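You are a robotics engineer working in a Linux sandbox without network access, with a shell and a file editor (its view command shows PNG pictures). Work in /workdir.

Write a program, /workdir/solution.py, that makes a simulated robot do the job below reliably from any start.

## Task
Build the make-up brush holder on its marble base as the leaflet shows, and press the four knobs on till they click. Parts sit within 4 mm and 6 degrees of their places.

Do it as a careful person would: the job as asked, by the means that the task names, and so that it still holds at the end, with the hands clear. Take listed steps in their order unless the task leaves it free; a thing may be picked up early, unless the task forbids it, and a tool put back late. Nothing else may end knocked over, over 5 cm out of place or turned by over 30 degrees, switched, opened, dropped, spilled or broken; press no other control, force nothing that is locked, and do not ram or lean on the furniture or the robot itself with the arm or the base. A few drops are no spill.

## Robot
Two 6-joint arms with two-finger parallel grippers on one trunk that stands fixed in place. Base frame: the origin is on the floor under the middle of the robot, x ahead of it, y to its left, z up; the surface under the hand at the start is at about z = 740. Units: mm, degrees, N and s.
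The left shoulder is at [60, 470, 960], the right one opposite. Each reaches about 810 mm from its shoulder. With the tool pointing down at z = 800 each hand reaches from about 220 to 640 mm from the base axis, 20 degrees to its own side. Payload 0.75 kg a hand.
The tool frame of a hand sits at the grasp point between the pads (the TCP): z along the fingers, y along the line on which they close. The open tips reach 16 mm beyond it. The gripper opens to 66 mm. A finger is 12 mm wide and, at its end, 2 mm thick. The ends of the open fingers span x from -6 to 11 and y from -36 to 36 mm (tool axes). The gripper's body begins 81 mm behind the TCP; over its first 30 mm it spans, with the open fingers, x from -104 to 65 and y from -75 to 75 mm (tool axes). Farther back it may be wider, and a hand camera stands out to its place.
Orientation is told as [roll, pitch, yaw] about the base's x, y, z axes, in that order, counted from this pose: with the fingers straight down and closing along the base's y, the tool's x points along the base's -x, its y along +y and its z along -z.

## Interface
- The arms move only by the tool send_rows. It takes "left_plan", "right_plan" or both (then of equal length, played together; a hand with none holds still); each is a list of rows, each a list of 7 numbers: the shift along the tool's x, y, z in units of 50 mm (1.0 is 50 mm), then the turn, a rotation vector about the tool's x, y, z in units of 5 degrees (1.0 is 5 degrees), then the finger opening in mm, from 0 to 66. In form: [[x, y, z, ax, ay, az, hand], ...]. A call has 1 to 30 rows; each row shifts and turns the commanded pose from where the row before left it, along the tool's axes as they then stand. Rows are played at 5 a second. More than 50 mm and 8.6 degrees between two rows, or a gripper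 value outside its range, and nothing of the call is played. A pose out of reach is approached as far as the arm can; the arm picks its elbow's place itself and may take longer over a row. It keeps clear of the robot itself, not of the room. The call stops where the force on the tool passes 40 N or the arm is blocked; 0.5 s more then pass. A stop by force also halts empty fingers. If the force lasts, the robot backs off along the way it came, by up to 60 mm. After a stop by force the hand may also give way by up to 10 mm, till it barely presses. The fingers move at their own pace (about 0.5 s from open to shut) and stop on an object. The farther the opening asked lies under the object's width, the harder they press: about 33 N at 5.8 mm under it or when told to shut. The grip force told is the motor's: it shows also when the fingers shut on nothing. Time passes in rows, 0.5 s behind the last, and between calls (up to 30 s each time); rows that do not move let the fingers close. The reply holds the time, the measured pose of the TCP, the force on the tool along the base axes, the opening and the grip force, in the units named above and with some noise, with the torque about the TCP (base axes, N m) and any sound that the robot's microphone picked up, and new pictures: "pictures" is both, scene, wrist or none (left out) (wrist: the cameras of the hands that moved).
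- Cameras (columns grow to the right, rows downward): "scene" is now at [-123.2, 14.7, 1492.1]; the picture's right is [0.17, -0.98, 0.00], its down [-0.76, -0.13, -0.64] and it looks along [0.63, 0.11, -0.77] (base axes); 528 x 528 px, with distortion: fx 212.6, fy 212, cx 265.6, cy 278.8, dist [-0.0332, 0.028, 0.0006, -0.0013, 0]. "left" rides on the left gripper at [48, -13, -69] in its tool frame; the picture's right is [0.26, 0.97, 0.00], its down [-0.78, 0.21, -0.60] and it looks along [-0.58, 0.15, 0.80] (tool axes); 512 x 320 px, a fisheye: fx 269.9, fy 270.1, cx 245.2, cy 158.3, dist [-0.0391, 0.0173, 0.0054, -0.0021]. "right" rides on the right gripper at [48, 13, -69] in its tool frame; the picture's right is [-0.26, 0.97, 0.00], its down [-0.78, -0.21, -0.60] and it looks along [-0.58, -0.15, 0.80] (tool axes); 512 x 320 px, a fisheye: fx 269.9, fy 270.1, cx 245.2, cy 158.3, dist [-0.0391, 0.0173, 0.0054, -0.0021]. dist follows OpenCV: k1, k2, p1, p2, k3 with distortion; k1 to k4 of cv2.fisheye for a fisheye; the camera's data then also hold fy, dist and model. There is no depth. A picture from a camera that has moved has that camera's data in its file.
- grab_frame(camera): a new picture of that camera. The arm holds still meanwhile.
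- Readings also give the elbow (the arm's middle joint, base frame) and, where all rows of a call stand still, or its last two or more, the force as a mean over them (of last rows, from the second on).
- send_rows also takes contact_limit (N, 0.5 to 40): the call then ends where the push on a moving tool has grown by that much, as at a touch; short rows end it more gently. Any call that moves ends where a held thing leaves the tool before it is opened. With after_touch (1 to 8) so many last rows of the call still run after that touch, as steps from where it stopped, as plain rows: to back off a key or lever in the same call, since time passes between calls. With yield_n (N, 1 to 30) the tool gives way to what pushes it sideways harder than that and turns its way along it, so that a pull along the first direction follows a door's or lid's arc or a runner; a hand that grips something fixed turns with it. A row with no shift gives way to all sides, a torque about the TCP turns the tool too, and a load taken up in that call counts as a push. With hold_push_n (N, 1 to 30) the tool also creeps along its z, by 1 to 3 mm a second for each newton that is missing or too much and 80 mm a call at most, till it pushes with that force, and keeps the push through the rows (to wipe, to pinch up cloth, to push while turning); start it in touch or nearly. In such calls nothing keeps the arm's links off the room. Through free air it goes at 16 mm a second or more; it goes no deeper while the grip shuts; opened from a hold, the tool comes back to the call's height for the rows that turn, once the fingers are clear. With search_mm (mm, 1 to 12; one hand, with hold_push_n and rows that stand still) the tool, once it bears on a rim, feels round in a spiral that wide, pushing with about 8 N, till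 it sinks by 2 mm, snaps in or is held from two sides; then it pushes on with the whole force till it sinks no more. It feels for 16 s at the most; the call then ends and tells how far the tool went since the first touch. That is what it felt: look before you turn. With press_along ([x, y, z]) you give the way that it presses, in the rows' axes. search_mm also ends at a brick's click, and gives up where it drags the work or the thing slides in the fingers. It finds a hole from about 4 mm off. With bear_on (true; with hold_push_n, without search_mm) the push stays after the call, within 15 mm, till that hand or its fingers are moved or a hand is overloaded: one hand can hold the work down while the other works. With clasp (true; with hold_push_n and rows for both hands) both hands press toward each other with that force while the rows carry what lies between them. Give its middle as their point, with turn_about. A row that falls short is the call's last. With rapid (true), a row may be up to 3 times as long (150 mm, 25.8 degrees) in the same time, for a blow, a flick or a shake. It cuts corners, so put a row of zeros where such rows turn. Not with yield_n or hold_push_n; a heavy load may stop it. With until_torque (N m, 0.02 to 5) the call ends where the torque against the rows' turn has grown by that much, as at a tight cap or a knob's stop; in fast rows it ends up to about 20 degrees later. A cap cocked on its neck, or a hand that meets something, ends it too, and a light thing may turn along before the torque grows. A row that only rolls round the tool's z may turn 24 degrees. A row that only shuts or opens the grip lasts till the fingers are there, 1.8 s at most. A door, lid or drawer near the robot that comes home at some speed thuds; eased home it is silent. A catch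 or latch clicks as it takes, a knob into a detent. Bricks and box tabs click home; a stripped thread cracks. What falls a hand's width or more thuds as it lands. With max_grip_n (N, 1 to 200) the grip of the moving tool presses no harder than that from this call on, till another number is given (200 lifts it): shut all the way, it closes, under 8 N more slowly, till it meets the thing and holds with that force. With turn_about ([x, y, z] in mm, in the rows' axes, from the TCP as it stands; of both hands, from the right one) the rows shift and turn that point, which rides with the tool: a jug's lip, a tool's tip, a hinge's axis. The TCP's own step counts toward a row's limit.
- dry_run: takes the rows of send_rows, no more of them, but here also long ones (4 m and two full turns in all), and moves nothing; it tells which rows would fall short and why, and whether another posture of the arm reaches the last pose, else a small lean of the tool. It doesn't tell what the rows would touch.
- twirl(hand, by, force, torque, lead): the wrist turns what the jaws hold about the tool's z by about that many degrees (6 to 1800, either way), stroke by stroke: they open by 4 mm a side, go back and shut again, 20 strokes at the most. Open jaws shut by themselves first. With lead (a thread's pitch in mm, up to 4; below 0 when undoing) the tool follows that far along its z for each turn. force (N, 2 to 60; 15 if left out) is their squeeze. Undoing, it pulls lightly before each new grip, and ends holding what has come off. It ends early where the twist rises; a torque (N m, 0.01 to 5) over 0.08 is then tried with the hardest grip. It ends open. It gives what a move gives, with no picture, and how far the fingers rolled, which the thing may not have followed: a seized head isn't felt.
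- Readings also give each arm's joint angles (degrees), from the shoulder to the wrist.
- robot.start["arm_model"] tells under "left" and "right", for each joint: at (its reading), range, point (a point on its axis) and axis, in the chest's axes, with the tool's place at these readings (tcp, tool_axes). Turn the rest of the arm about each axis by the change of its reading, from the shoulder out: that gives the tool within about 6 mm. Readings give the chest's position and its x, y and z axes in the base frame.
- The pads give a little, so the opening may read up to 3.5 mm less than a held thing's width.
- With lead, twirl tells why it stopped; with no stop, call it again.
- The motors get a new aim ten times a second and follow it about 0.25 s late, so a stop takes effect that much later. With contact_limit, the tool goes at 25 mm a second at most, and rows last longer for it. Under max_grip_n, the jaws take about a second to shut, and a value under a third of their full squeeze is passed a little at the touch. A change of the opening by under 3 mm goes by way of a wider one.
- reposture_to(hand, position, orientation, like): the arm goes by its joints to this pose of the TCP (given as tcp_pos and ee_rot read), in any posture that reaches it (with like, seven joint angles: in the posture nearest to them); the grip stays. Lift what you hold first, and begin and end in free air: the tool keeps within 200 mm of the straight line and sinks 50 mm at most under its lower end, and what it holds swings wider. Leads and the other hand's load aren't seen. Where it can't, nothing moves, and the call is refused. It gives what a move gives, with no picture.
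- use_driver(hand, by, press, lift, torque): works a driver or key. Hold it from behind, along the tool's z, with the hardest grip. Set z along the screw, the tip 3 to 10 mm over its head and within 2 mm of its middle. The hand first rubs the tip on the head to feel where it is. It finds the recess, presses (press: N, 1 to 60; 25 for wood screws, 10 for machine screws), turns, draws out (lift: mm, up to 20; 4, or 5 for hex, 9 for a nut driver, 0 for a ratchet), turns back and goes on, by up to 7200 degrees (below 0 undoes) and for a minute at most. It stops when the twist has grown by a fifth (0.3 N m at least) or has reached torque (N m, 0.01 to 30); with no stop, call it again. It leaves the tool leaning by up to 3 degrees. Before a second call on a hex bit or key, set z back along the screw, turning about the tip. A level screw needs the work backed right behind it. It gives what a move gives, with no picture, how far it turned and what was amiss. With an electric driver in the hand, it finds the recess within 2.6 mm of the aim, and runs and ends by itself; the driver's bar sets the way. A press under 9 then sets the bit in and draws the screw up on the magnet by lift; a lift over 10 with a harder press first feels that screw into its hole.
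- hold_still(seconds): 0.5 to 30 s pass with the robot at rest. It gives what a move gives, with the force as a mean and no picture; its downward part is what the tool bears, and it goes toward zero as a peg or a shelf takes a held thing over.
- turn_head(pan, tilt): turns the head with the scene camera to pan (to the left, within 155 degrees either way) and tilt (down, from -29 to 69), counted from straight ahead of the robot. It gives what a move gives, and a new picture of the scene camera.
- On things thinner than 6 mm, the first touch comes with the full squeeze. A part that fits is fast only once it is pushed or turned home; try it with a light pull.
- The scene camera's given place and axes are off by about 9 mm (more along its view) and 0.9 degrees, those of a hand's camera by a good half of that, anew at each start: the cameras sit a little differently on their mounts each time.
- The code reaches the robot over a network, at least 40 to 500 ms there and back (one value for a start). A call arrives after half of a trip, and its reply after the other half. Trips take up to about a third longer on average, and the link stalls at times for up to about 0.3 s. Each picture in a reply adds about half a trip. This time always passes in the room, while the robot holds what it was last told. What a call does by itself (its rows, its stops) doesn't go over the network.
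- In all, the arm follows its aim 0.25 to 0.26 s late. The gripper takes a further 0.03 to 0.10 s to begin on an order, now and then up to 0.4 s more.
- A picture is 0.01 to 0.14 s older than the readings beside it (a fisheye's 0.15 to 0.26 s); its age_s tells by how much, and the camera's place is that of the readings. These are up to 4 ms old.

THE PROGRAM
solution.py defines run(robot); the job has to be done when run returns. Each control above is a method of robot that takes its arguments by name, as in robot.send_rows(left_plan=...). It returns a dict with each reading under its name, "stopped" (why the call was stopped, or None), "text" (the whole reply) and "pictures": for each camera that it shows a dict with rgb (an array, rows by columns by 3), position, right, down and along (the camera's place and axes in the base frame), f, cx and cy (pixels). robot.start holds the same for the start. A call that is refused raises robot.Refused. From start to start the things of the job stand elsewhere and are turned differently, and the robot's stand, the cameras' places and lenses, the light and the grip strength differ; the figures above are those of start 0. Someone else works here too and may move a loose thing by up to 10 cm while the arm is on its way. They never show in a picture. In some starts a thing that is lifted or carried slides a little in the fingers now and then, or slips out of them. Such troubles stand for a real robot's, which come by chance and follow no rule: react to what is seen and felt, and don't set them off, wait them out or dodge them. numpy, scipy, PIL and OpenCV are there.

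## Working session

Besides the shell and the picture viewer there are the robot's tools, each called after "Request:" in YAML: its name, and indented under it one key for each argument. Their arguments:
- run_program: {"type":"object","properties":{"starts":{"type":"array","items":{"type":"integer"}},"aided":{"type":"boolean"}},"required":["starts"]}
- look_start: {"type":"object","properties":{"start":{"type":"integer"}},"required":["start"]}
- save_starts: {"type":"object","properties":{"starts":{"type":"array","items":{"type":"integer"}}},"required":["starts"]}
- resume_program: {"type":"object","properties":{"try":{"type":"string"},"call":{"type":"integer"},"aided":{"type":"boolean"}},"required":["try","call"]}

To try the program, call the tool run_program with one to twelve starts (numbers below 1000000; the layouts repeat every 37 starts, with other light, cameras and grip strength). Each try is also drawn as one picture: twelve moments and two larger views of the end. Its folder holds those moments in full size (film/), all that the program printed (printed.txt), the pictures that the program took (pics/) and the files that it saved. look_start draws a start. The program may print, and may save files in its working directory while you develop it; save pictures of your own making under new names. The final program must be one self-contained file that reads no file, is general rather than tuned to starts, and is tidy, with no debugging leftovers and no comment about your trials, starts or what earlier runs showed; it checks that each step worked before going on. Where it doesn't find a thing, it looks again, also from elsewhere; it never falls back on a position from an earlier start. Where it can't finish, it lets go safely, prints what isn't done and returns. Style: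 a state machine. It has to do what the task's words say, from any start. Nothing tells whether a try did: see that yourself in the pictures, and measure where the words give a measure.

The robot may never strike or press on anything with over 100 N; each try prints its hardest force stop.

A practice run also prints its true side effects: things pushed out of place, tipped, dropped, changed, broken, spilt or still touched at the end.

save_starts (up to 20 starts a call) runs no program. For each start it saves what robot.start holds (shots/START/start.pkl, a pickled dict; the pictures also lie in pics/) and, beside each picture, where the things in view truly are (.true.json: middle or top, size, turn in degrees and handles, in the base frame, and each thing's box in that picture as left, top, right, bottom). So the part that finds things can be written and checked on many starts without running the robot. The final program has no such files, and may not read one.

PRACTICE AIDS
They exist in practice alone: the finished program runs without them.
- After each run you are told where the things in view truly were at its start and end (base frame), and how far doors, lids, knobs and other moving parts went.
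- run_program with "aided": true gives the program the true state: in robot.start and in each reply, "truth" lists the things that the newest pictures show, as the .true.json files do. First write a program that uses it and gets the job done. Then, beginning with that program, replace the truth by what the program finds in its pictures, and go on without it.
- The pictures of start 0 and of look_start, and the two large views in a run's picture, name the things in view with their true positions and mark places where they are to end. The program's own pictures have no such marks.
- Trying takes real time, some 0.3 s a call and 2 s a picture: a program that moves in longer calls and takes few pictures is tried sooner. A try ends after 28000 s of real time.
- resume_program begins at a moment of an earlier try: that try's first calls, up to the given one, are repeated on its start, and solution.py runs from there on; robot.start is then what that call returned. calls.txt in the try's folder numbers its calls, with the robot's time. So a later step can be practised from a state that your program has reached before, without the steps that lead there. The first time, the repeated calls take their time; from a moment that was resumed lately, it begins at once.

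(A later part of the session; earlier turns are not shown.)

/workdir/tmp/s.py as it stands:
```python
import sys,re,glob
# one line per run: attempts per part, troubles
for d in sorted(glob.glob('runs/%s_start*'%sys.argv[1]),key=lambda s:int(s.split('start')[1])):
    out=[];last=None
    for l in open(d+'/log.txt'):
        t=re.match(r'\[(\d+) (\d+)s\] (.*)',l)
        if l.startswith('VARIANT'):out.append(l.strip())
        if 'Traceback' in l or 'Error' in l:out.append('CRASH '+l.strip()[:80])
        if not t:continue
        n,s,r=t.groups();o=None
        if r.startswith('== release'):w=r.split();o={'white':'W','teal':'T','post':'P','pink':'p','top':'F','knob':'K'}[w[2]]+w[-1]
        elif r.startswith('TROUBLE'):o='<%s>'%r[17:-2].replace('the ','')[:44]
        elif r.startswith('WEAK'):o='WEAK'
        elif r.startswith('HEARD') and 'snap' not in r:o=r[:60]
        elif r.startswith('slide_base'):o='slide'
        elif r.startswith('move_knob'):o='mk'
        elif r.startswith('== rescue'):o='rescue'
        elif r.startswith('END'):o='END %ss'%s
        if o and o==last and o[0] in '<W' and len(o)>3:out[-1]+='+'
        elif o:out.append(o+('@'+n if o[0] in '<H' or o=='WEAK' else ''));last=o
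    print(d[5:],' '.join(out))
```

Request:
run_program:
  starts: [38,45,48,56,12,13,14,15,16,17]

```text
start 38: the program ran to its end; ended at 454 s after 260 calls; force stops 0; side effects: none; picture: runs/020_start38/film.png
truly, at the start (base frame, mm): marble base middle [406.0, 120.0, 748.0], turned 126.0 degrees; pink pane middle [372.0, 460.0, 795.0], turned 8.0 degrees; pink pane middle [377.0, 420.0, 795.0], turned 8.0 degrees; pink pane middle [382.0, 381.0, 795.0], turned 8.0 degrees; pink pane middle [388.0, 341.0, 795.0], turned 8.0 degrees; white divider middle [393.0, 301.0, 793.0], turned 8.0 degrees; teal divider middle [399.0, 262.0, 793.0], turned 8.0 degrees; grooved post middle [490.0, -28.0, 808.0], turned -89.0 degrees; grooved post middle [490.0, -84.0, 808.0], turned -89.0 degrees; grooved post middle [491.0, -140.0, 808.0], turned -89.0 degrees; grooved post middle [491.0, -196.0, 808.0], turned -89.0 degrees; top frame middle [390.0, -58.0, 764.0], turned -89.0 degrees; pearl knob middle [328.0, -193.0, 758.0], turned 70.0 degrees; pearl knob middle [275.0, -149.0, 749.0], turned -21.0 degrees; pearl knob middle [673.0, -137.0, 749.0], turned -178.0 degrees; pane board middle [385.0, 360.0, 752.0], turned -82.0 degrees
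truly, at the end (base frame, mm): marble base middle [284.0, 78.0, 748.0], turned 104.0 degrees; pink pane middle [372.0, 460.0, 795.0], turned 8.0 degrees; pink pane middle [377.0, 420.0, 795.0], turned 8.0 degrees; pink pane middle [382.0, 381.0, 795.0], turned 8.0 degrees; pink pane middle [388.0, 341.0, 795.0], turned 8.0 degrees; white divider middle [393.0, 301.0, 793.0], turned 8.0 degrees; teal divider middle [399.0, 262.0, 793.0], turned 8.0 degrees; grooved post middle [316.0, 131.0, 801.0], turned 14.0 degrees; grooved post middle [231.0, 110.0, 801.0], turned 14.0 degrees; grooved post middle [337.0, 45.0, 801.0], turned 13.0 degrees; grooved post middle [252.0, 24.0, 801.0], turned 14.0 degrees; top frame middle [390.0, -58.0, 764.0], turned -89.0 degrees; pearl knob middle [328.0, -193.0, 758.0], turned 70.0 degrees; pearl knob middle [275.0, -149.0, 749.0], turned -21.0 degrees; pearl knob middle [673.0, -137.0, 749.0], turned -178.0 degrees; pane board middle [385.0, 360.0, 752.0], turned -82.0 degrees
Not done (None): white divider, teal divider, pink pane, pink pane, pink pane, pink pane, top frame, knob, knob, knob, knob

start 45: the program ran to its end; ended at 394 s after 256 calls; force stops 0; side effects: none; picture: runs/020_start45/film.png
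truly, at the start (base frame, mm): marble base middle [401.0, 81.0, 748.0], turned 76.0 degrees; pink pane middle [461.0, 405.0, 795.0], turned 4.0 degrees; pink pane middle [464.0, 365.0, 795.0], turned 4.0 degrees; pink pane middle [467.0, 326.0, 795.0], turned 4.0 degrees; pink pane middle [470.0, 286.0, 795.0], turned 4.0 degrees; white divider middle [473.0, 246.0, 793.0], turned 4.0 degrees; teal divider middle [476.0, 206.0, 793.0], turned 4.0 degrees; grooved post middle [534.0, -72.0, 808.0], turned -91.0 degrees; grooved post middle [533.0, -128.0, 808.0], turned -91.0 degrees; grooved post middle [532.0, -184.0, 808.0], turned -91.0 degrees; grooved post middle [531.0, -240.0, 808.0], turned -91.0 degrees; top frame middle [434.0, -99.0, 764.0], turned -91.0 degrees; pearl knob middle [513.0, -298.0, 749.0], turned 84.0 degrees; pearl knob middle [294.0, 63.0, 749.0], turned 154.0 degrees; pearl knob middle [355.0, -297.0, 749.0], turned -130.0 degrees; pearl knob middle [555.0, 81.0, 749.0], turned -121.0 degrees
truly, at the end (base frame, mm): marble base middle [383.0, 67.0, 748.0], turned 78.0 degrees; pink pane middle [461.0, 405.0, 795.0], turned 4.0 degrees; pink pane middle [464.0, 365.0, 795.0], turned 4.0 degrees; pink pane middle [467.0, 326.0, 795.0], turned 4.0 degrees; pink pane middle [470.0, 286.0, 795.0], turned 4.0 degrees; white divider middle [473.0, 246.0, 793.0], turned 4.0 degrees; teal divider middle [476.0, 206.0, 793.0], turned 4.0 degrees; grooved post middle [435.0, 100.0, 801.0], turned -13.0 degrees; grooved post middle [349.0, 119.0, 801.0], turned -102.0 degrees; grooved post middle [417.0, 14.0, 801.0], turned -12.0 degrees; grooved post middle [330.0, 33.0, 801.0], turned -12.0 degrees; top frame middle [434.0, -99.0, 764.0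], turned -91.0 degrees; pearl knob middle [513.0, -298.0, 749.0], turned 84.0 degrees; pearl knob middle [285.0, -70.0, 749.0], turned -6.0 degrees; pearl knob middle [355.0, -297.0, 749.0], turned -130.0 degrees; pearl knob middle [555.0, 81.0, 749.0], turned -121.0 degrees
Not done (None): white divider, teal divider, pink pane, pink pane, pink pane, pink pane, top frame, knob, knob, knob, knob

start 48: the program ran to its end; ended at 361 s after 211 calls; force stops 0; side effects: none; picture: runs/020_start48/film.png
truly, at the start (base frame, mm): marble base middle [511.0, 82.0, 748.0], turned 22.0 degrees; pink pane middle [444.0, 412.0, 795.0], turned 3.0 degrees; pink pane middle [446.0, 372.0, 795.0], turned 3.0 degrees; pink pane middle [449.0, 332.0, 795.0], turned 3.0 degrees; pink pane middle [451.0, 292.0, 795.0], turned 3.0 degrees; white divider middle [453.0, 252.0, 793.0], turned 3.0 degrees; teal divider middle [455.0, 212.0, 793.0], turned 3.0 degrees; grooved post middle [535.0, -81.0, 808.0], turned -90.0 degrees; grooved post middle [535.0, -137.0, 808.0], turned -90.0 degrees; grooved post middle [535.0, -193.0, 808.0], turned -90.0 degrees; grooved post middle [535.0, -249.0, 808.0], turned -90.0 degrees; top frame middle [435.0, -110.0, 764.0], turned -90.0 degrees; pearl knob middle [716.0, -210.0, 749.0], turned 45.0 degrees; pearl knob middle [480.0, -341.0, 749.0], turned 171.0 degrees; pearl knob middle [314.0, -58.0, 749.0], turned 106.0 degrees; post board middle [463.0, -165.0, 751.0], turned -90.0 degrees
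truly, at the end (base frame, mm): marble base middle [326.0, 56.0, 748.0], turned 32.0 degrees; pink pane middle [444.0, 412.0, 795.0], turned 3.0 degrees; pink pane middle [446.0, 372.0, 795.0], turned 3.0 degrees; pink pane middle [449.0, 332.0, 795.0], turned 3.0 degrees; pink pane middle [451.0, 292.0, 795.0], turned 3.0 degrees; white divider middle [453.0, 252.0, 793.0], turned 3.0 degrees; teal divider middle [455.0, 212.0, 793.0], turned 3.0 degrees; grooved post middle [449.0, -95.0, 768.0], turned 1.0 degrees; grooved post middle [535.0, -137.0, 808.0], turned -90.0 degrees; grooved post middle [535.0, -193.0, 808.0], turned -90.0 degrees; grooved post middle [535.0, -249.0, 808.0], turned -90.0 degrees; top frame middle [435.0, -110.0, 764.0], turned -90.0 degrees; pearl knob middle [603.0, -80.0, 749.0], turned 170.0 degrees; pearl knob middle [716.0, -210.0, 749.0], turned 45.0 degrees; pearl knob middle [480.0, -341.0, 749.0], turned 171.0 degrees; pearl knob middle [314.0, -58.0, 749.0], turned 106.0 degrees
Not done (the post would not go in): post, post, post, post, white divider, teal divider, pink pane, pink pane, pink pane, pink pane, top frame, knob, knob, knob, knob

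start 56: the program ran to its end; ended at 370 s after 252 calls; force stops 0; side effects: none; picture: runs/020_start56/film.png
truly, at the start (base frame, mm): marble base middle [320.0, 65.0, 748.0], turned 10.0 degrees; pink pane middle [455.0, 402.0, 795.0], turned -7.0 degrees; pink pane middle [451.0, 363.0, 795.0], turned -7.0 degrees; pink pane middle [446.0, 323.0, 795.0], turned -7.0 degrees; pink pane middle [441.0, 283.0, 795.0], turned -7.0 degrees; white divider middle [437.0, 244.0, 793.0], turned -7.0 degrees; teal divider middle [432.0, 204.0, 793.0], turned -7.0 degrees; grooved post middle [422.0, -76.0, 808.0], turned -75.0 degrees; grooved post middle [437.0, -130.0, 808.0], turned -75.0 degrees; grooved post middle [451.0, -184.0, 808.0], turned -75.0 degrees; grooved post middle [465.0, -238.0, 808.0], turned -75.0 degrees; top frame middle [333.0, -129.0, 764.0], turned -75.0 degrees; pearl knob middle [317.0, -270.0, 758.0], turned -5.0 degrees; pearl knob middle [395.0, -47.0, 758.0], turned 177.0 degrees; post board middle [374.0, -175.0, 751.0], turned -75.0 degrees; pane board middle [444.0, 302.0, 752.0], turned -97.0 degrees
truly, at the end (base frame, mm): marble base middle [320.0, 65.0, 748.0], turned 10.0 degrees; pink pane middle [455.0, 402.0, 795.0], turned -7.0 degrees; pink pane middle [451.0, 363.0, 795.0], turned -7.0 degrees; pink pane middle [446.0, 323.0, 795.0], turned -7.0 degrees; pink pane middle [441.0, 283.0, 795.0], turned -7.0 degrees; white divider middle [437.0, 244.0, 793.0], turned -7.0 degrees; teal divider middle [432.0, 204.0, 793.0], turned -7.0 degrees; grooved post middle [371.0, 29.0, 801.0], turned 10.0 degrees; grooved post middle [356.0, 116.0, 801.0], turned -80.0 degrees; grooved post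 middle [269.0, 100.0, 801.0], turned -80.0 degrees; grooved post middle [284.0, 13.0, 801.0], turned 10.0 degrees; top frame middle [333.0, -129.0, 764.0], turned -75.0 degrees; pearl knob middle [440.0, 39.0, 749.0], turned -118.0 degrees; pearl knob middle [316.0, -270.0, 758.0], turned -5.0 degrees; pearl knob middle [395.0, -47.0, 758.0], turned 177.0 degrees; pearl knob middle [517.0, -300.0, 749.0], turned 126.0 degrees
Not done (None): white divider, teal divider, pink pane, pink pane, pink pane, pink pane, top frame, knob, knob, knob, knob

start 12: the program ran to its end; ended at 164 s after 132 calls; force stops 1, the hardest at 40 N; side effects: none; picture: runs/020_start12/film.png
truly, at the start (base frame, mm): marble base middle [486.0, 68.0, 748.0], turned -98.0 degrees; pink pane middle [537.0, 418.0, 795.0], turned 0.0 degrees; pink pane middle [538.0, 378.0, 795.0], turned 0.0 degrees; pink pane middle [538.0, 338.0, 795.0], turned 0.0 degrees; pink pane middle [538.0, 298.0, 795.0], turned 0.0 degrees; white divider middle [539.0, 259.0, 793.0], turned 0.0 degrees; teal divider middle [539.0, 219.0, 793.0], turned 0.0 degrees; grooved post middle [585.0, -81.0, 808.0], turned -90.0 degrees; grooved post middle [585.0, -137.0, 808.0], turned -90.0 degrees; grooved post middle [585.0, -193.0, 808.0], turned -90.0 degrees; grooved post middle [585.0, -249.0, 808.0], turned -90.0 degrees; top frame middle [485.0, -110.0, 764.0], turned -90.0 degrees; pearl knob middle [329.0, 22.0, 749.0], turned -167.0 degrees; pearl knob middle [652.0, 74.0, 749.0], turned -82.0 degrees; pearl knob middle [383.0, -171.0, 749.0], turned 31.0 degrees; pane board middle [538.0, 317.0, 752.0], turned -90.0 degrees
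truly, at the end (base frame, mm): marble base middle [486.0, 68.0, 748.0], turned -98.0 degrees; pink pane middle [537.0, 418.0, 795.0], turned 0.0 degrees; pink pane middle [538.0, 378.0, 795.0], turned 0.0 degrees; pink pane middle [538.0, 338.0, 795.0], turned 0.0 degrees; pink pane middle [538.0, 298.0, 795.0], turned 0.0 degrees; white divider middle [539.0, 259.0, 793.0], turned 0.0 degrees; teal divider middle [539.0, 219.0, 793.0], turned 0.0 degrees; grooved post middle [585.0, -81.0, 808.0], turned -90.0 degrees; grooved post middle [585.0, -137.0, 808.0], turned -90.0 degrees; grooved post middle [585.0, -193.0, 808.0], turned -90.0 degrees; grooved post middle [585.0, -249.0, 808.0], turned -90.0 degrees; top frame middle [485.0, -110.0, 764.0], turned -90.0 degrees; pearl knob middle [327.0, -105.0, 749.0], turned -47.0 degrees; pearl knob middle [652.0, -205.0, 749.0], turned -107.0 degrees; pearl knob middle [652.0, 74.0, 749.0], turned -82.0 degrees; pearl knob middle [383.0, -171.0, 749.0], turned 31.0 degrees
Not done (the post or its seat is out of reach): post, post, post, post, white divider, teal divider, pink pane, pink pane, pink pane, pink pane, top frame, knob, knob, knob, knob

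start 13: the program ran to its end; ended at 422 s after 285 calls; force stops 0; side effects: none; picture: runs/020_start13/film.png
truly, at the start (base frame, mm): marble base middle [399.0, 74.0, 748.0], turned -116.0 degrees; pink pane middle [395.0, 413.0, 795.0], turned 12.0 degrees; pink pane middle [403.0, 374.0, 795.0], turned 12.0 degrees; pink pane middle [412.0, 335.0, 795.0], turned 12.0 degrees; pink pane middle [421.0, 296.0, 795.0], turned 12.0 degrees; white divider middle [429.0, 257.0, 793.0], turned 12.0 degrees; teal divider middle [438.0, 218.0, 793.0], turned 12.0 degrees; grooved post middle [535.0, -81.0, 808.0], turned -90.0 degrees; grooved post middle [535.0, -137.0, 808.0], turned -90.0 degrees; grooved post middle [535.0, -193.0, 808.0], turned -90.0 degrees; grooved post middle [535.0, -249.0, 808.0], turned -90.0 degrees; top frame middle [435.0, -110.0, 764.0], turned -90.0 degrees; pearl knob middle [683.0, -293.0, 749.0], turned 169.0 degrees; pearl knob middle [546.0, -42.0, 758.0], turned 145.0 degrees; pearl knob middle [296.0, -209.0, 749.0], turned -103.0 degrees; pearl knob middle [340.0, -246.0, 749.0], turned 106.0 degrees
truly, at the end (base frame, mm): marble base middle [371.0, 67.0, 748.0], turned -120.0 degrees; pink pane middle [395.0, 413.0, 795.0], turned 12.0 degrees; pink pane middle [403.0, 374.0, 795.0], turned 12.0 degrees; pink pane middle [412.0, 335.0, 795.0], turned 12.0 degrees; pink pane middle [421.0, 296.0, 795.0], turned 12.0 degrees; white divider middle [429.0, 257.0, 793.0], turned 12.0 degrees; teal divider middle [438.0, 218.0, 793.0], turned 12.0 degrees; grooved post middle [354.0, 127.0, 801.0], turned -120.0 degrees; grooved post middle [430.0, 83.0, 801.0], turned -30.0 degrees; grooved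 post middle [387.0, 7.0, 801.0], turned -30.0 degrees; grooved post middle [311.0, 51.0, 801.0], turned -30.0 degrees; top frame middle [435.0, -110.0, 764.0], turned -90.0 degrees; pearl knob middle [683.0, -293.0, 749.0], turned 169.0 degrees; pearl knob middle [546.0, -42.0, 758.0], turned 145.0 degrees; pearl knob middle [296.0, -209.0, 749.0], turned -103.0 degrees; pearl knob middle [340.0, -246.0, 749.0], turned 106.0 degrees
Not done (the marble base is not where it should be): white divider, teal divider, pink pane, pink pane, pink pane, pink pane, top frame, knob, knob, knob, knob

start 14: the program ran to its end; ended at 430 s after 260 calls; force stops 0; side effects: none; picture: runs/020_start14/film.png
truly, at the start (base frame, mm): marble base middle [535.0, 90.0, 748.0], turned -78.0 degrees; pink pane middle [484.0, 415.0, 795.0], turned 10.0 degrees; pink pane middle [491.0, 376.0, 795.0], turned 10.0 degrees; pink pane middle [498.0, 336.0, 795.0], turned 10.0 degrees; pink pane middle [506.0, 297.0, 795.0], turned 10.0 degrees; white divider middle [513.0, 258.0, 793.0], turned 10.0 degrees; teal divider middle [520.0, 219.0, 793.0], turned 10.0 degrees; grooved post middle [535.0, -81.0, 808.0], turned -90.0 degrees; grooved post middle [535.0, -137.0, 808.0], turned -90.0 degrees; grooved post middle [535.0, -193.0, 808.0], turned -90.0 degrees; grooved post middle [535.0, -249.0, 808.0], turned -90.0 degrees; top frame middle [435.0, -110.0, 764.0], turned -90.0 degrees; pearl knob middle [280.0, 105.0, 749.0], turned 157.0 degrees; pearl knob middle [510.0, -287.0, 758.0], turned -152.0 degrees; pearl knob middle [325.0, -265.0, 749.0], turned -8.0 degrees; post board middle [463.0, -165.0, 751.0], turned -90.0 degrees
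truly, at the end (base frame, mm): marble base middle [378.0, 47.0, 748.0], turned -96.0 degrees; pink pane middle [484.0, 415.0, 795.0], turned 10.0 degrees; pink pane middle [491.0, 376.0, 795.0], turned 10.0 degrees; pink pane middle [498.0, 336.0, 795.0], turned 10.0 degrees; pink pane middle [506.0, 297.0, 795.0], turned 10.0 degrees; white divider middle [513.0, 258.0, 793.0], turned 10.0 degrees; teal divider middle [520.0, 219.0, 793.0], turned 10.0 degrees; grooved post middle [426.0, 86.0, 801.0], turned -6.0 degrees; grooved post middle [339.0, 96.0, 801.0], turned -6.0 degrees; grooved post middle [417.0, -1.0, 801.0], turned -6.0 degrees; grooved post middle [329.0, 9.0, 801.0], turned -6.0 degrees; top frame middle [435.0, -110.0, 764.0], turned -90.0 degrees; pearl knob middle [280.0, 105.0, 749.0], turned 157.0 degrees; pearl knob middle [510.0, -287.0, 758.0], turned -152.0 degrees; pearl knob middle [325.0, -265.0, 749.0], turned -8.0 degrees; pearl knob middle [637.0, -169.0, 749.0], turned 113.0 degrees
Not done (the knob is not where it should be): white divider, teal divider, pink pane, pink pane, pink pane, pink pane, top frame, knob, knob, knob, knob

start 15: the program ran to its end; ended at 394 s after 236 calls; force stops 0; side effects: none; picture: runs/020_start15/film.png
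truly, at the start (base frame, mm): marble base middle [459.0, 75.0, 748.0], turned -79.0 degrees; pink pane middle [426.0, 401.0, 795.0], turned 20.0 degrees; pink pane middle [440.0, 364.0, 795.0], turned 20.0 degrees; pink pane middle [453.0, 326.0, 795.0], turned 20.0 degrees; pink pane middle [467.0, 288.0, 795.0], turned 20.0 degrees; white divider middle [480.0, 251.0, 793.0], turned 20.0 degrees; teal divider middle [494.0, 213.0, 793.0], turned 20.0 degrees; grooved post middle [516.0, -78.0, 808.0], turned -89.0 degrees; grooved post middle [516.0, -134.0, 808.0], turned -89.0 degrees; grooved post middle [517.0, -190.0, 808.0], turned -89.0 degrees; grooved post middle [517.0, -246.0, 808.0], turned -89.0 degrees; top frame middle [416.0, -108.0, 764.0], turned -89.0 degrees; pearl knob middle [505.0, -357.0, 749.0], turned -1.0 degrees; pearl knob middle [291.0, -311.0, 749.0], turned 0.0 degrees; pearl knob middle [601.0, 76.0, 749.0], turned 161.0 degrees; pearl knob middle [631.0, -138.0, 749.0], turned 8.0 degrees
truly, at the end (base frame, mm): marble base middle [330.0, 47.0, 748.0], turned -79.0 degrees; pink pane middle [426.0, 401.0, 795.0], turned 20.0 degrees; pink pane middle [440.0, 364.0, 795.0], turned 20.0 degrees; pink pane middle [453.0, 326.0, 795.0], turned 20.0 degrees; pink pane middle [467.0, 288.0, 795.0], turned 20.0 degrees; white divider middle [480.0, 251.0, 793.0], turned 20.0 degrees; teal divider middle [494.0, 213.0, 793.0], turned 20.0 degrees; grooved post middle [365.0, 99.0, 801.0], turned 11.0 degrees; grooved post middle [278.0, 82.0, 801.0], turned 11.0 degrees; grooved post middle [381.0, 12.0, 801.0], turned -79.0 degrees; grooved post middle [295.0, -5.0, 801.0], turned 11.0 degrees; top frame middle [416.0, -108.0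, 764.0], turned -89.0 degrees; pearl knob middle [505.0, -357.0, 749.0], turned -1.0 degrees; pearl knob middle [291.0, -311.0, 749.0], turned 0.0 degrees; pearl knob middle [601.0, 76.0, 749.0], turned 161.0 degrees; pearl knob middle [631.0, -138.0, 749.0], turned 8.0 degrees
Not done (None): white divider, teal divider, pink pane, pink pane, pink pane, pink pane, top frame, knob, knob, knob, knob

start 16: the program ran to its end; ended at 518 s after 287 calls; force stops 0; side effects: none; picture: runs/020_start16/film.png
truly, at the start (base frame, mm): marble base middle [414.0, 182.0, 748.0], turned 54.0 degrees; pink pane middle [484.0, 516.0, 795.0], turned -10.0 degrees; pink pane middle [477.0, 477.0, 795.0], turned -10.0 degrees; pink pane middle [470.0, 437.0, 795.0], turned -10.0 degrees; pink pane middle [464.0, 398.0, 795.0], turned -10.0 degrees; white divider middle [457.0, 359.0, 793.0], turned -10.0 degrees; teal divider middle [450.0, 319.0, 793.0], turned -10.0 degrees; grooved post middle [507.0, 17.0, 808.0], turned -90.0 degrees; grooved post middle [507.0, -39.0, 808.0], turned -90.0 degrees; grooved post middle [508.0, -95.0, 808.0], turned -90.0 degrees; grooved post middle [508.0, -151.0, 808.0], turned -90.0 degrees; top frame middle [407.0, -13.0, 764.0], turned -90.0 degrees; pearl knob middle [564.0, -4.0, 749.0], turned 148.0 degrees; pearl knob middle [294.0, 86.0, 749.0], turned 30.0 degrees; pearl knob middle [452.0, -231.0, 749.0], turned 152.0 degrees; post board middle [435.0, -68.0, 751.0], turned -90.0 degrees
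truly, at the end (base frame, mm): marble base middle [311.0, 140.0, 748.0], turned 79.0 degrees; pink pane middle [484.0, 516.0, 795.0], turned -10.0 degrees; pink pane middle [477.0, 477.0, 795.0], turned -10.0 degrees; pink pane middle [470.0, 437.0, 795.0], turned -10.0 degrees; pink pane middle [464.0, 398.0, 795.0], turned -10.0 degrees; white divider middle [457.0, 359.0, 793.0], turned -10.0 degrees; teal divider middle [450.0, 319.0, 793.0], turned -10.0 degrees; grooved post middle [346.0, 88.0, 801.0], turned -101.0 degrees; grooved post middle [363.0, 174.0, 801.0], turned -101.0 degrees; grooved post middle [276.0, 191.0, 801.0], turned -11.0 degrees; grooved post middle [260.0, 104.0, 801.0], turned -10.0 degrees; top frame middle [407.0, -13.0, 764.0], turned -90.0 degrees; pearl knob middle [564.0, -4.0, 749.0], turned 148.0 degrees; pearl knob middle [291.0, -14.0, 749.0], turned -50.0 degrees; pearl knob middle [452.0, -231.0, 749.0], turned 152.0 degrees; pane board middle [467.0, 417.0, 752.0], turned -100.0 degrees
Not done (None): white divider, teal divider, pink pane, pink pane, pink pane, pink pane, top frame, knob, knob, knob, knob

start 17: the program ran to its end; ended at 479 s after 286 calls; force stops 0; side effects: none; picture: runs/020_start17/film.png
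truly, at the start (base frame, mm): marble base middle [519.0, 119.0, 748.0], turned -71.0 degrees; pink pane middle [414.0, 461.0, 795.0], turned 11.0 degrees; pink pane middle [422.0, 422.0, 795.0], turned 11.0 degrees; pink pane middle [430.0, 383.0, 795.0], turned 11.0 degrees; pink pane middle [437.0, 343.0, 795.0], turned 11.0 degrees; white divider middle [445.0, 304.0, 793.0], turned 11.0 degrees; teal divider middle [453.0, 265.0, 793.0], turned 11.0 degrees; grooved post middle [429.0, -42.0, 808.0], turned -85.0 degrees; grooved post middle [433.0, -98.0, 808.0], turned -85.0 degrees; grooved post middle [438.0, -154.0, 808.0], turned -85.0 degrees; grooved post middle [443.0, -209.0, 808.0], turned -85.0 degrees; top frame middle [331.0, -79.0, 764.0], turned -85.0 degrees; pearl knob middle [361.0, 31.0, 749.0], turned -121.0 degrees; pearl knob middle [628.0, -212.0, 749.0], turned -155.0 degrees; pearl knob middle [573.0, -67.0, 749.0], turned 41.0 degrees; pearl knob middle [440.0, -337.0, 749.0], turned 139.0 degrees
truly, at the end (base frame, mm): marble base middle [269.0, 104.0, 748.0], turned -95.0 degrees; pink pane middle [414.0, 461.0, 795.0], turned 11.0 degrees; pink pane middle [422.0, 422.0, 795.0], turned 11.0 degrees; pink pane middle [430.0, 383.0, 795.0], turned 11.0 degrees; pink pane middle [437.0, 343.0, 795.0], turned 11.0 degrees; white divider middle [445.0, 304.0, 793.0], turned 11.0 degrees; teal divider middle [453.0, 265.0, 793.0], turned 11.0 degrees; grooved post middle [309.0, 56.0, 801.0], turned -95.0 degrees; grooved post middle [317.0, 144.0, 801.0], turned -5.0 degrees; grooved post middle [228.0, 152.0, 801.0], turned -5.0 degrees; grooved post middle [221.0, 64.0, 801.0], turned -5.0 degrees; top frame middle [331.0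, -79.0, 764.0], turned -85.0 degrees; pearl knob middle [217.0, -87.0, 749.0], turned -42.0 degrees; pearl knob middle [628.0, -212.0, 749.0], turned -155.0 degrees; pearl knob middle [440.0, -337.0, 749.0], turned 139.0 degrees; pane board middle [434.0, 362.0, 752.0], turned -79.0 degrees
Not done (None): white divider, teal divider, pink pane, pink pane, pink pane, pink pane, top frame, knob, knob, knob, knob
```

```bash
cd /workdir; python tmp/s.py 020 | sed 's/P[0-9A-Za-z]* //g' | cut -c1-330; cat runs/020_*/log.txt | grep RESULT | awk '{k=$7; n[k]++; s[k]+=($8=="True"); c[k]+=$9; if($10==0){n0[k]++; s0[k]+=($8=="True")}}END{for(k in n)print k,s[k],n[k],c[k]/n[k],"first",s0[k],n0[k]}'; grep -h -A3 "RESULT" runs/020_start38/log.txt | head -3
```

```text
020_start12 mk HEARD None STOstopped in row 2 (left hand): the force on t@45 <left arm was stopped: stopped in row 2 (left>@45 <fingers missed marble base>@61+++ <post or its seat is out of reach>@124++ END 164s
020_start13 < marble base is not where it should be>@21 slide END 422s
020_start14 < knob is not where it should be>@31 slide END 430s
020_start15 slide END 394s
020_start16 mk slide slide slide slide END 518s
020_start17 mk slide END 479s
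020_start38 slide END 454s
020_start45 mk slide END 394s
020_start48 slide END 361s
020_start56 END 370s
0 11 33 8.48485 first 2 10
1 28 33 8.72727 first 9 11
2 19 33 8.39394 first 7 12
[53 96s] == fail post RESULT 2 False 7 0
[54 99s] press [ 0.5 -4.5 20.  -0.1 -1.7 -0.5]
[54 99s] == seat post 0
```

```bash
cd /workdir; sed -n 1,42p runs/020_start12/log.txt | cut -c1-190; echo; grep -n -A12 "pick post" runs/020_start48/log.txt | cut -c1-260 | head -14; grep -n "slide_base\|locate.*marble" runs/020_start16/log.txt | cut -c1-150
```

```text
[0 0s] == wake
[2 3s] == survey
calib True 0.86
   locate v0 marble base False
   locate v0 board False
   locate v0 rack True l:0.54/43 [545.7 228.3 740. ] 2
[6 6s] note_knobs [342.  30.]
   locate v1 marble base True l:0.91/49 [489.4  76.2 757. ] -95
   locate v1 board False
[9 10s] note_knobs [337.  27.] [ 395. -164.] [658.  84.]
calib True 0.86
   locate v2 board False
[13 13s] note_knobs [334.  21.] [ 390. -167.] [658.  84.]
   locate v3 board True r:0.73/76 [ 586.  -157.6  740. ] 0
[16 16s] note_knobs [328.  26.] [ 384. -164.] [658.  84.]
[16 16s] == place_base
[16 16s] pick knob right [328.   25.8 740. ] tilt 0
       v4 knob  r:0.77/4; knob  r:0.68/6;
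[37 48s] move_knob [ 326.4 -104.1  740. ]
[37 48s] == survey
[37 48s] == place_base
[45 59s] HEARD None STOP stopped in row 2 (left hand): the force on the tool passed its limit at 40 N (the readings are from after the stop) (hand on the other arm); the commanded pose is no
       v6 marbl  l:0.92/49; marbl  l:0.91/40;
[45 59s] TROUBLE Trouble('the left arm was stopped: stopped in row 2 (left hand): the force on the tool passed its limit at 40 N (the readings are from after the stop) (hand on the other arm
[45 59s] == recover
   locate v8 marble base True l:0.94/62 [491.   73.1 757. ] -97
[48 63s] note_knobs [ 326. -104.] [ 384. -164.] [655.  82.]
[48 63s] == survey
[48 63s] == place_base
       v9 marbl  l:0.93/49; marbl  l:0.88/44;
[61 77s] TROUBLE Trouble('the fingers missed the marble base')
[61 77s] == recover
   locate v11 marble base True l:0.94/66 [491.2  73.3 757. ] -97
[67 85s] note_knobs [ 326. -104.] [ 384. -164.] [656.  82.]
[67 85s] == survey
[67 85s] == place_base
       v12 marbl  l:0.92/49; marbl  l:0.87/42;
[80 100s] TROUBLE Trouble('the fingers missed the marble base')
[80 100s] == recover
   locate v14 marble base True l:0.94/66 [491.1  73.1 757. ] -97
[86 108s] note_knobs [ 326. -104.] [ 384. -164.] [656.  82.]
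[86 108s] == survey

24:[32 51s] pick post right [550.2 -85.9 752. ] tilt 39
25-       v7 post  r:0.68/17; post  r:0.73/17;
26-[42 67s] == carry
27-       v9 marbl  l:0.81/35 r!0.00/1; post  r:0.65/14 l:0.47/16 r:0.66/14 l:0.46/16 r:0.66/14 l:0.46/16 r:0.48/15 l:0.42/14 r:0.46/14 l!0.40/15;
28-[45 73s] look [-9.8  7.1 17.7 -0.2  1.6  0.8] [1.  1.4 1. ]
29-[45 73s] == seat post 0
30-[48 77s] hover [ 3.6 -3.1 16.2 -6.1 -6.1 -0. ]
31-[49 78s] press [ 3.6 -2.9 11.6 -5.9 -6.2 -0.5]
32-[50 79s] press [-0.3 -0.4  8.5 -6.  -5.7 -0. ]
33-[51 81s] press [-3.8  6.4  8.1 -3.1 -3.1  0.6]
34-[52 84s] press [ 1.5  6.8  8.3  0.5 -1.   0.4]
35-       v11 marbl  l:0.82/31 r:0.51/3; post  r:0.65/14 l:0.38/18 r:0.66/14 l!0.38/18 r:0.65/14 l!0.37/18 r:0.46/15 l!0.37/16 r:0.45/14 l!0.36/15;
36-[53 85s] look [ 1.   6.   8.   0.3 -0.9  0.6] [0.5 0.4 0.5]
4:   locate v0 marble base True l:0.90/25 [418.7 188.  757. ] -34
22:   locate v8 marble base True l:0.90/65 [318.2 141.9 756.9] -8
24:[46 73s] slide_base left goal [310. 140.] -7
74:   locate v23 marble base True l:0.76/65 [317.1 142.4 756.9] -9
76:[108 188s] slide_base left goal [310. 140.] -8
124:   locate v38 marble base True l:0.74/72 [315.5 142.2 756.9] -9
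126:[167 303s] slide_base left goal [310. 140.] -9
183:   locate v55 marble base True l:0.72/81 [313.5 142.7 757. ] -10
185:[241 435s] slide_base left goal [310. 140.] -10
```

```bash
cd /workdir; python - <<'E'
import cv2,numpy as np
a=[cv2.imread(f'runs/020_start48/v{n:03d}.jpg') for n in (9,11)]
cv2.imwrite('tmp/m.png',np.hstack([i[40:520,250:850] for i in a]))
E
grep "look\|TROUBLE" runs/020_start48/log.txt | cut -c1-80 | sed -n '3,12p'; grep "^  *v.*post" runs/020_start48/log.txt | cut -c1-90 | sed -n '4,12p'
```

```text
[63 101s] look [ 2.1  3.2  7.7 -0.1 -0.7  0.4] [0.6 0.6 0.5]
[71 113s] look [-0.2  6.7  8.6  0.2 -0.4  0.7] [0.5 0.3 0.4]
[82 130s] look [-0.9  9.7  7.9  0.2 -0.2  0.7] [0.4 0.3 0.4]
[90 144s] look [ 4.4  2.3  7.8  0.  -1.2  0.3] [0.5 0.6 0.5]
[97 157s] look [ 5.5 -8.  -4.  -0.3 -2.1 -0.4] [0.6 0.6 0.5]
[106 173s] look [ 2.8 -1.8  7.7  0.4  0.7 -0.2] [0.5 0.7 0.5]
[114 186s] look [ 4.9 -0.6  7.9 -0.1 -0.7  0.5] [0.5 0.7 0.5]
[124 202s] look [ 4.8 -1.4  8.  -0.2  0.3 -0. ] [0.5 0.7 0.5]
[137 227s] look [-6.7 17.6 -2.3  0.8 -1.2  1.1] [0.4 0.3 0.3]
[144 241s] look [ 1.8 -5.1 -1.9 -1.2  0.1 -0.1] [0.5 0.6 0.5]
       v13 marbl  l:0.79/30 r!0.00/2; post  r:0.68/14 l:0.38/18 r:0.70/14 l!0.38/18 r:0.69
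       v15 marbl  l:0.82/31 r:0.53/3; post  r:0.66/13 l:0.37/19 r:0.66/14 l!0.37/19 r:0.66
       v17 marbl  l:0.84/31 r:0.62/3; post  r:0.67/13 l:0.35/20 r:0.67/14 l!0.35/20 r:0.67
       v19 marbl  l:0.80/31 r!0.00/1; post  r:0.68/14 l:0.39/17 r:0.68/14 l:0.46/18 r:0.68
       v21 marbl  l:0.84/33 r!0.00/2; post  r:0.72/13 l:0.37/13 r:0.70/13 l!0.37/14 r:0.70
       v23 marbl  l:0.79/32 r!0.00/1; post  r:0.68/13 l:0.46/15 r:0.68/13 l:0.46/16 r:0.68
       v25 marbl  l:0.78/33 r!0.00/1; post  r:0.65/14 l:0.44/17 r:0.64/14 l:0.45/17 r:0.64
       v27 marbl  l:0.78/32 r!0.00/1; post  r:0.68/13 l:0.47/17 r:0.67/14 l:0.46/17 r:0.67
       v29 marbl  l:0.84/33 r:0.50/6; post  r:0.66/14 l:0.32/21 r:0.70/14 l!0.31/20 r:0.70
```

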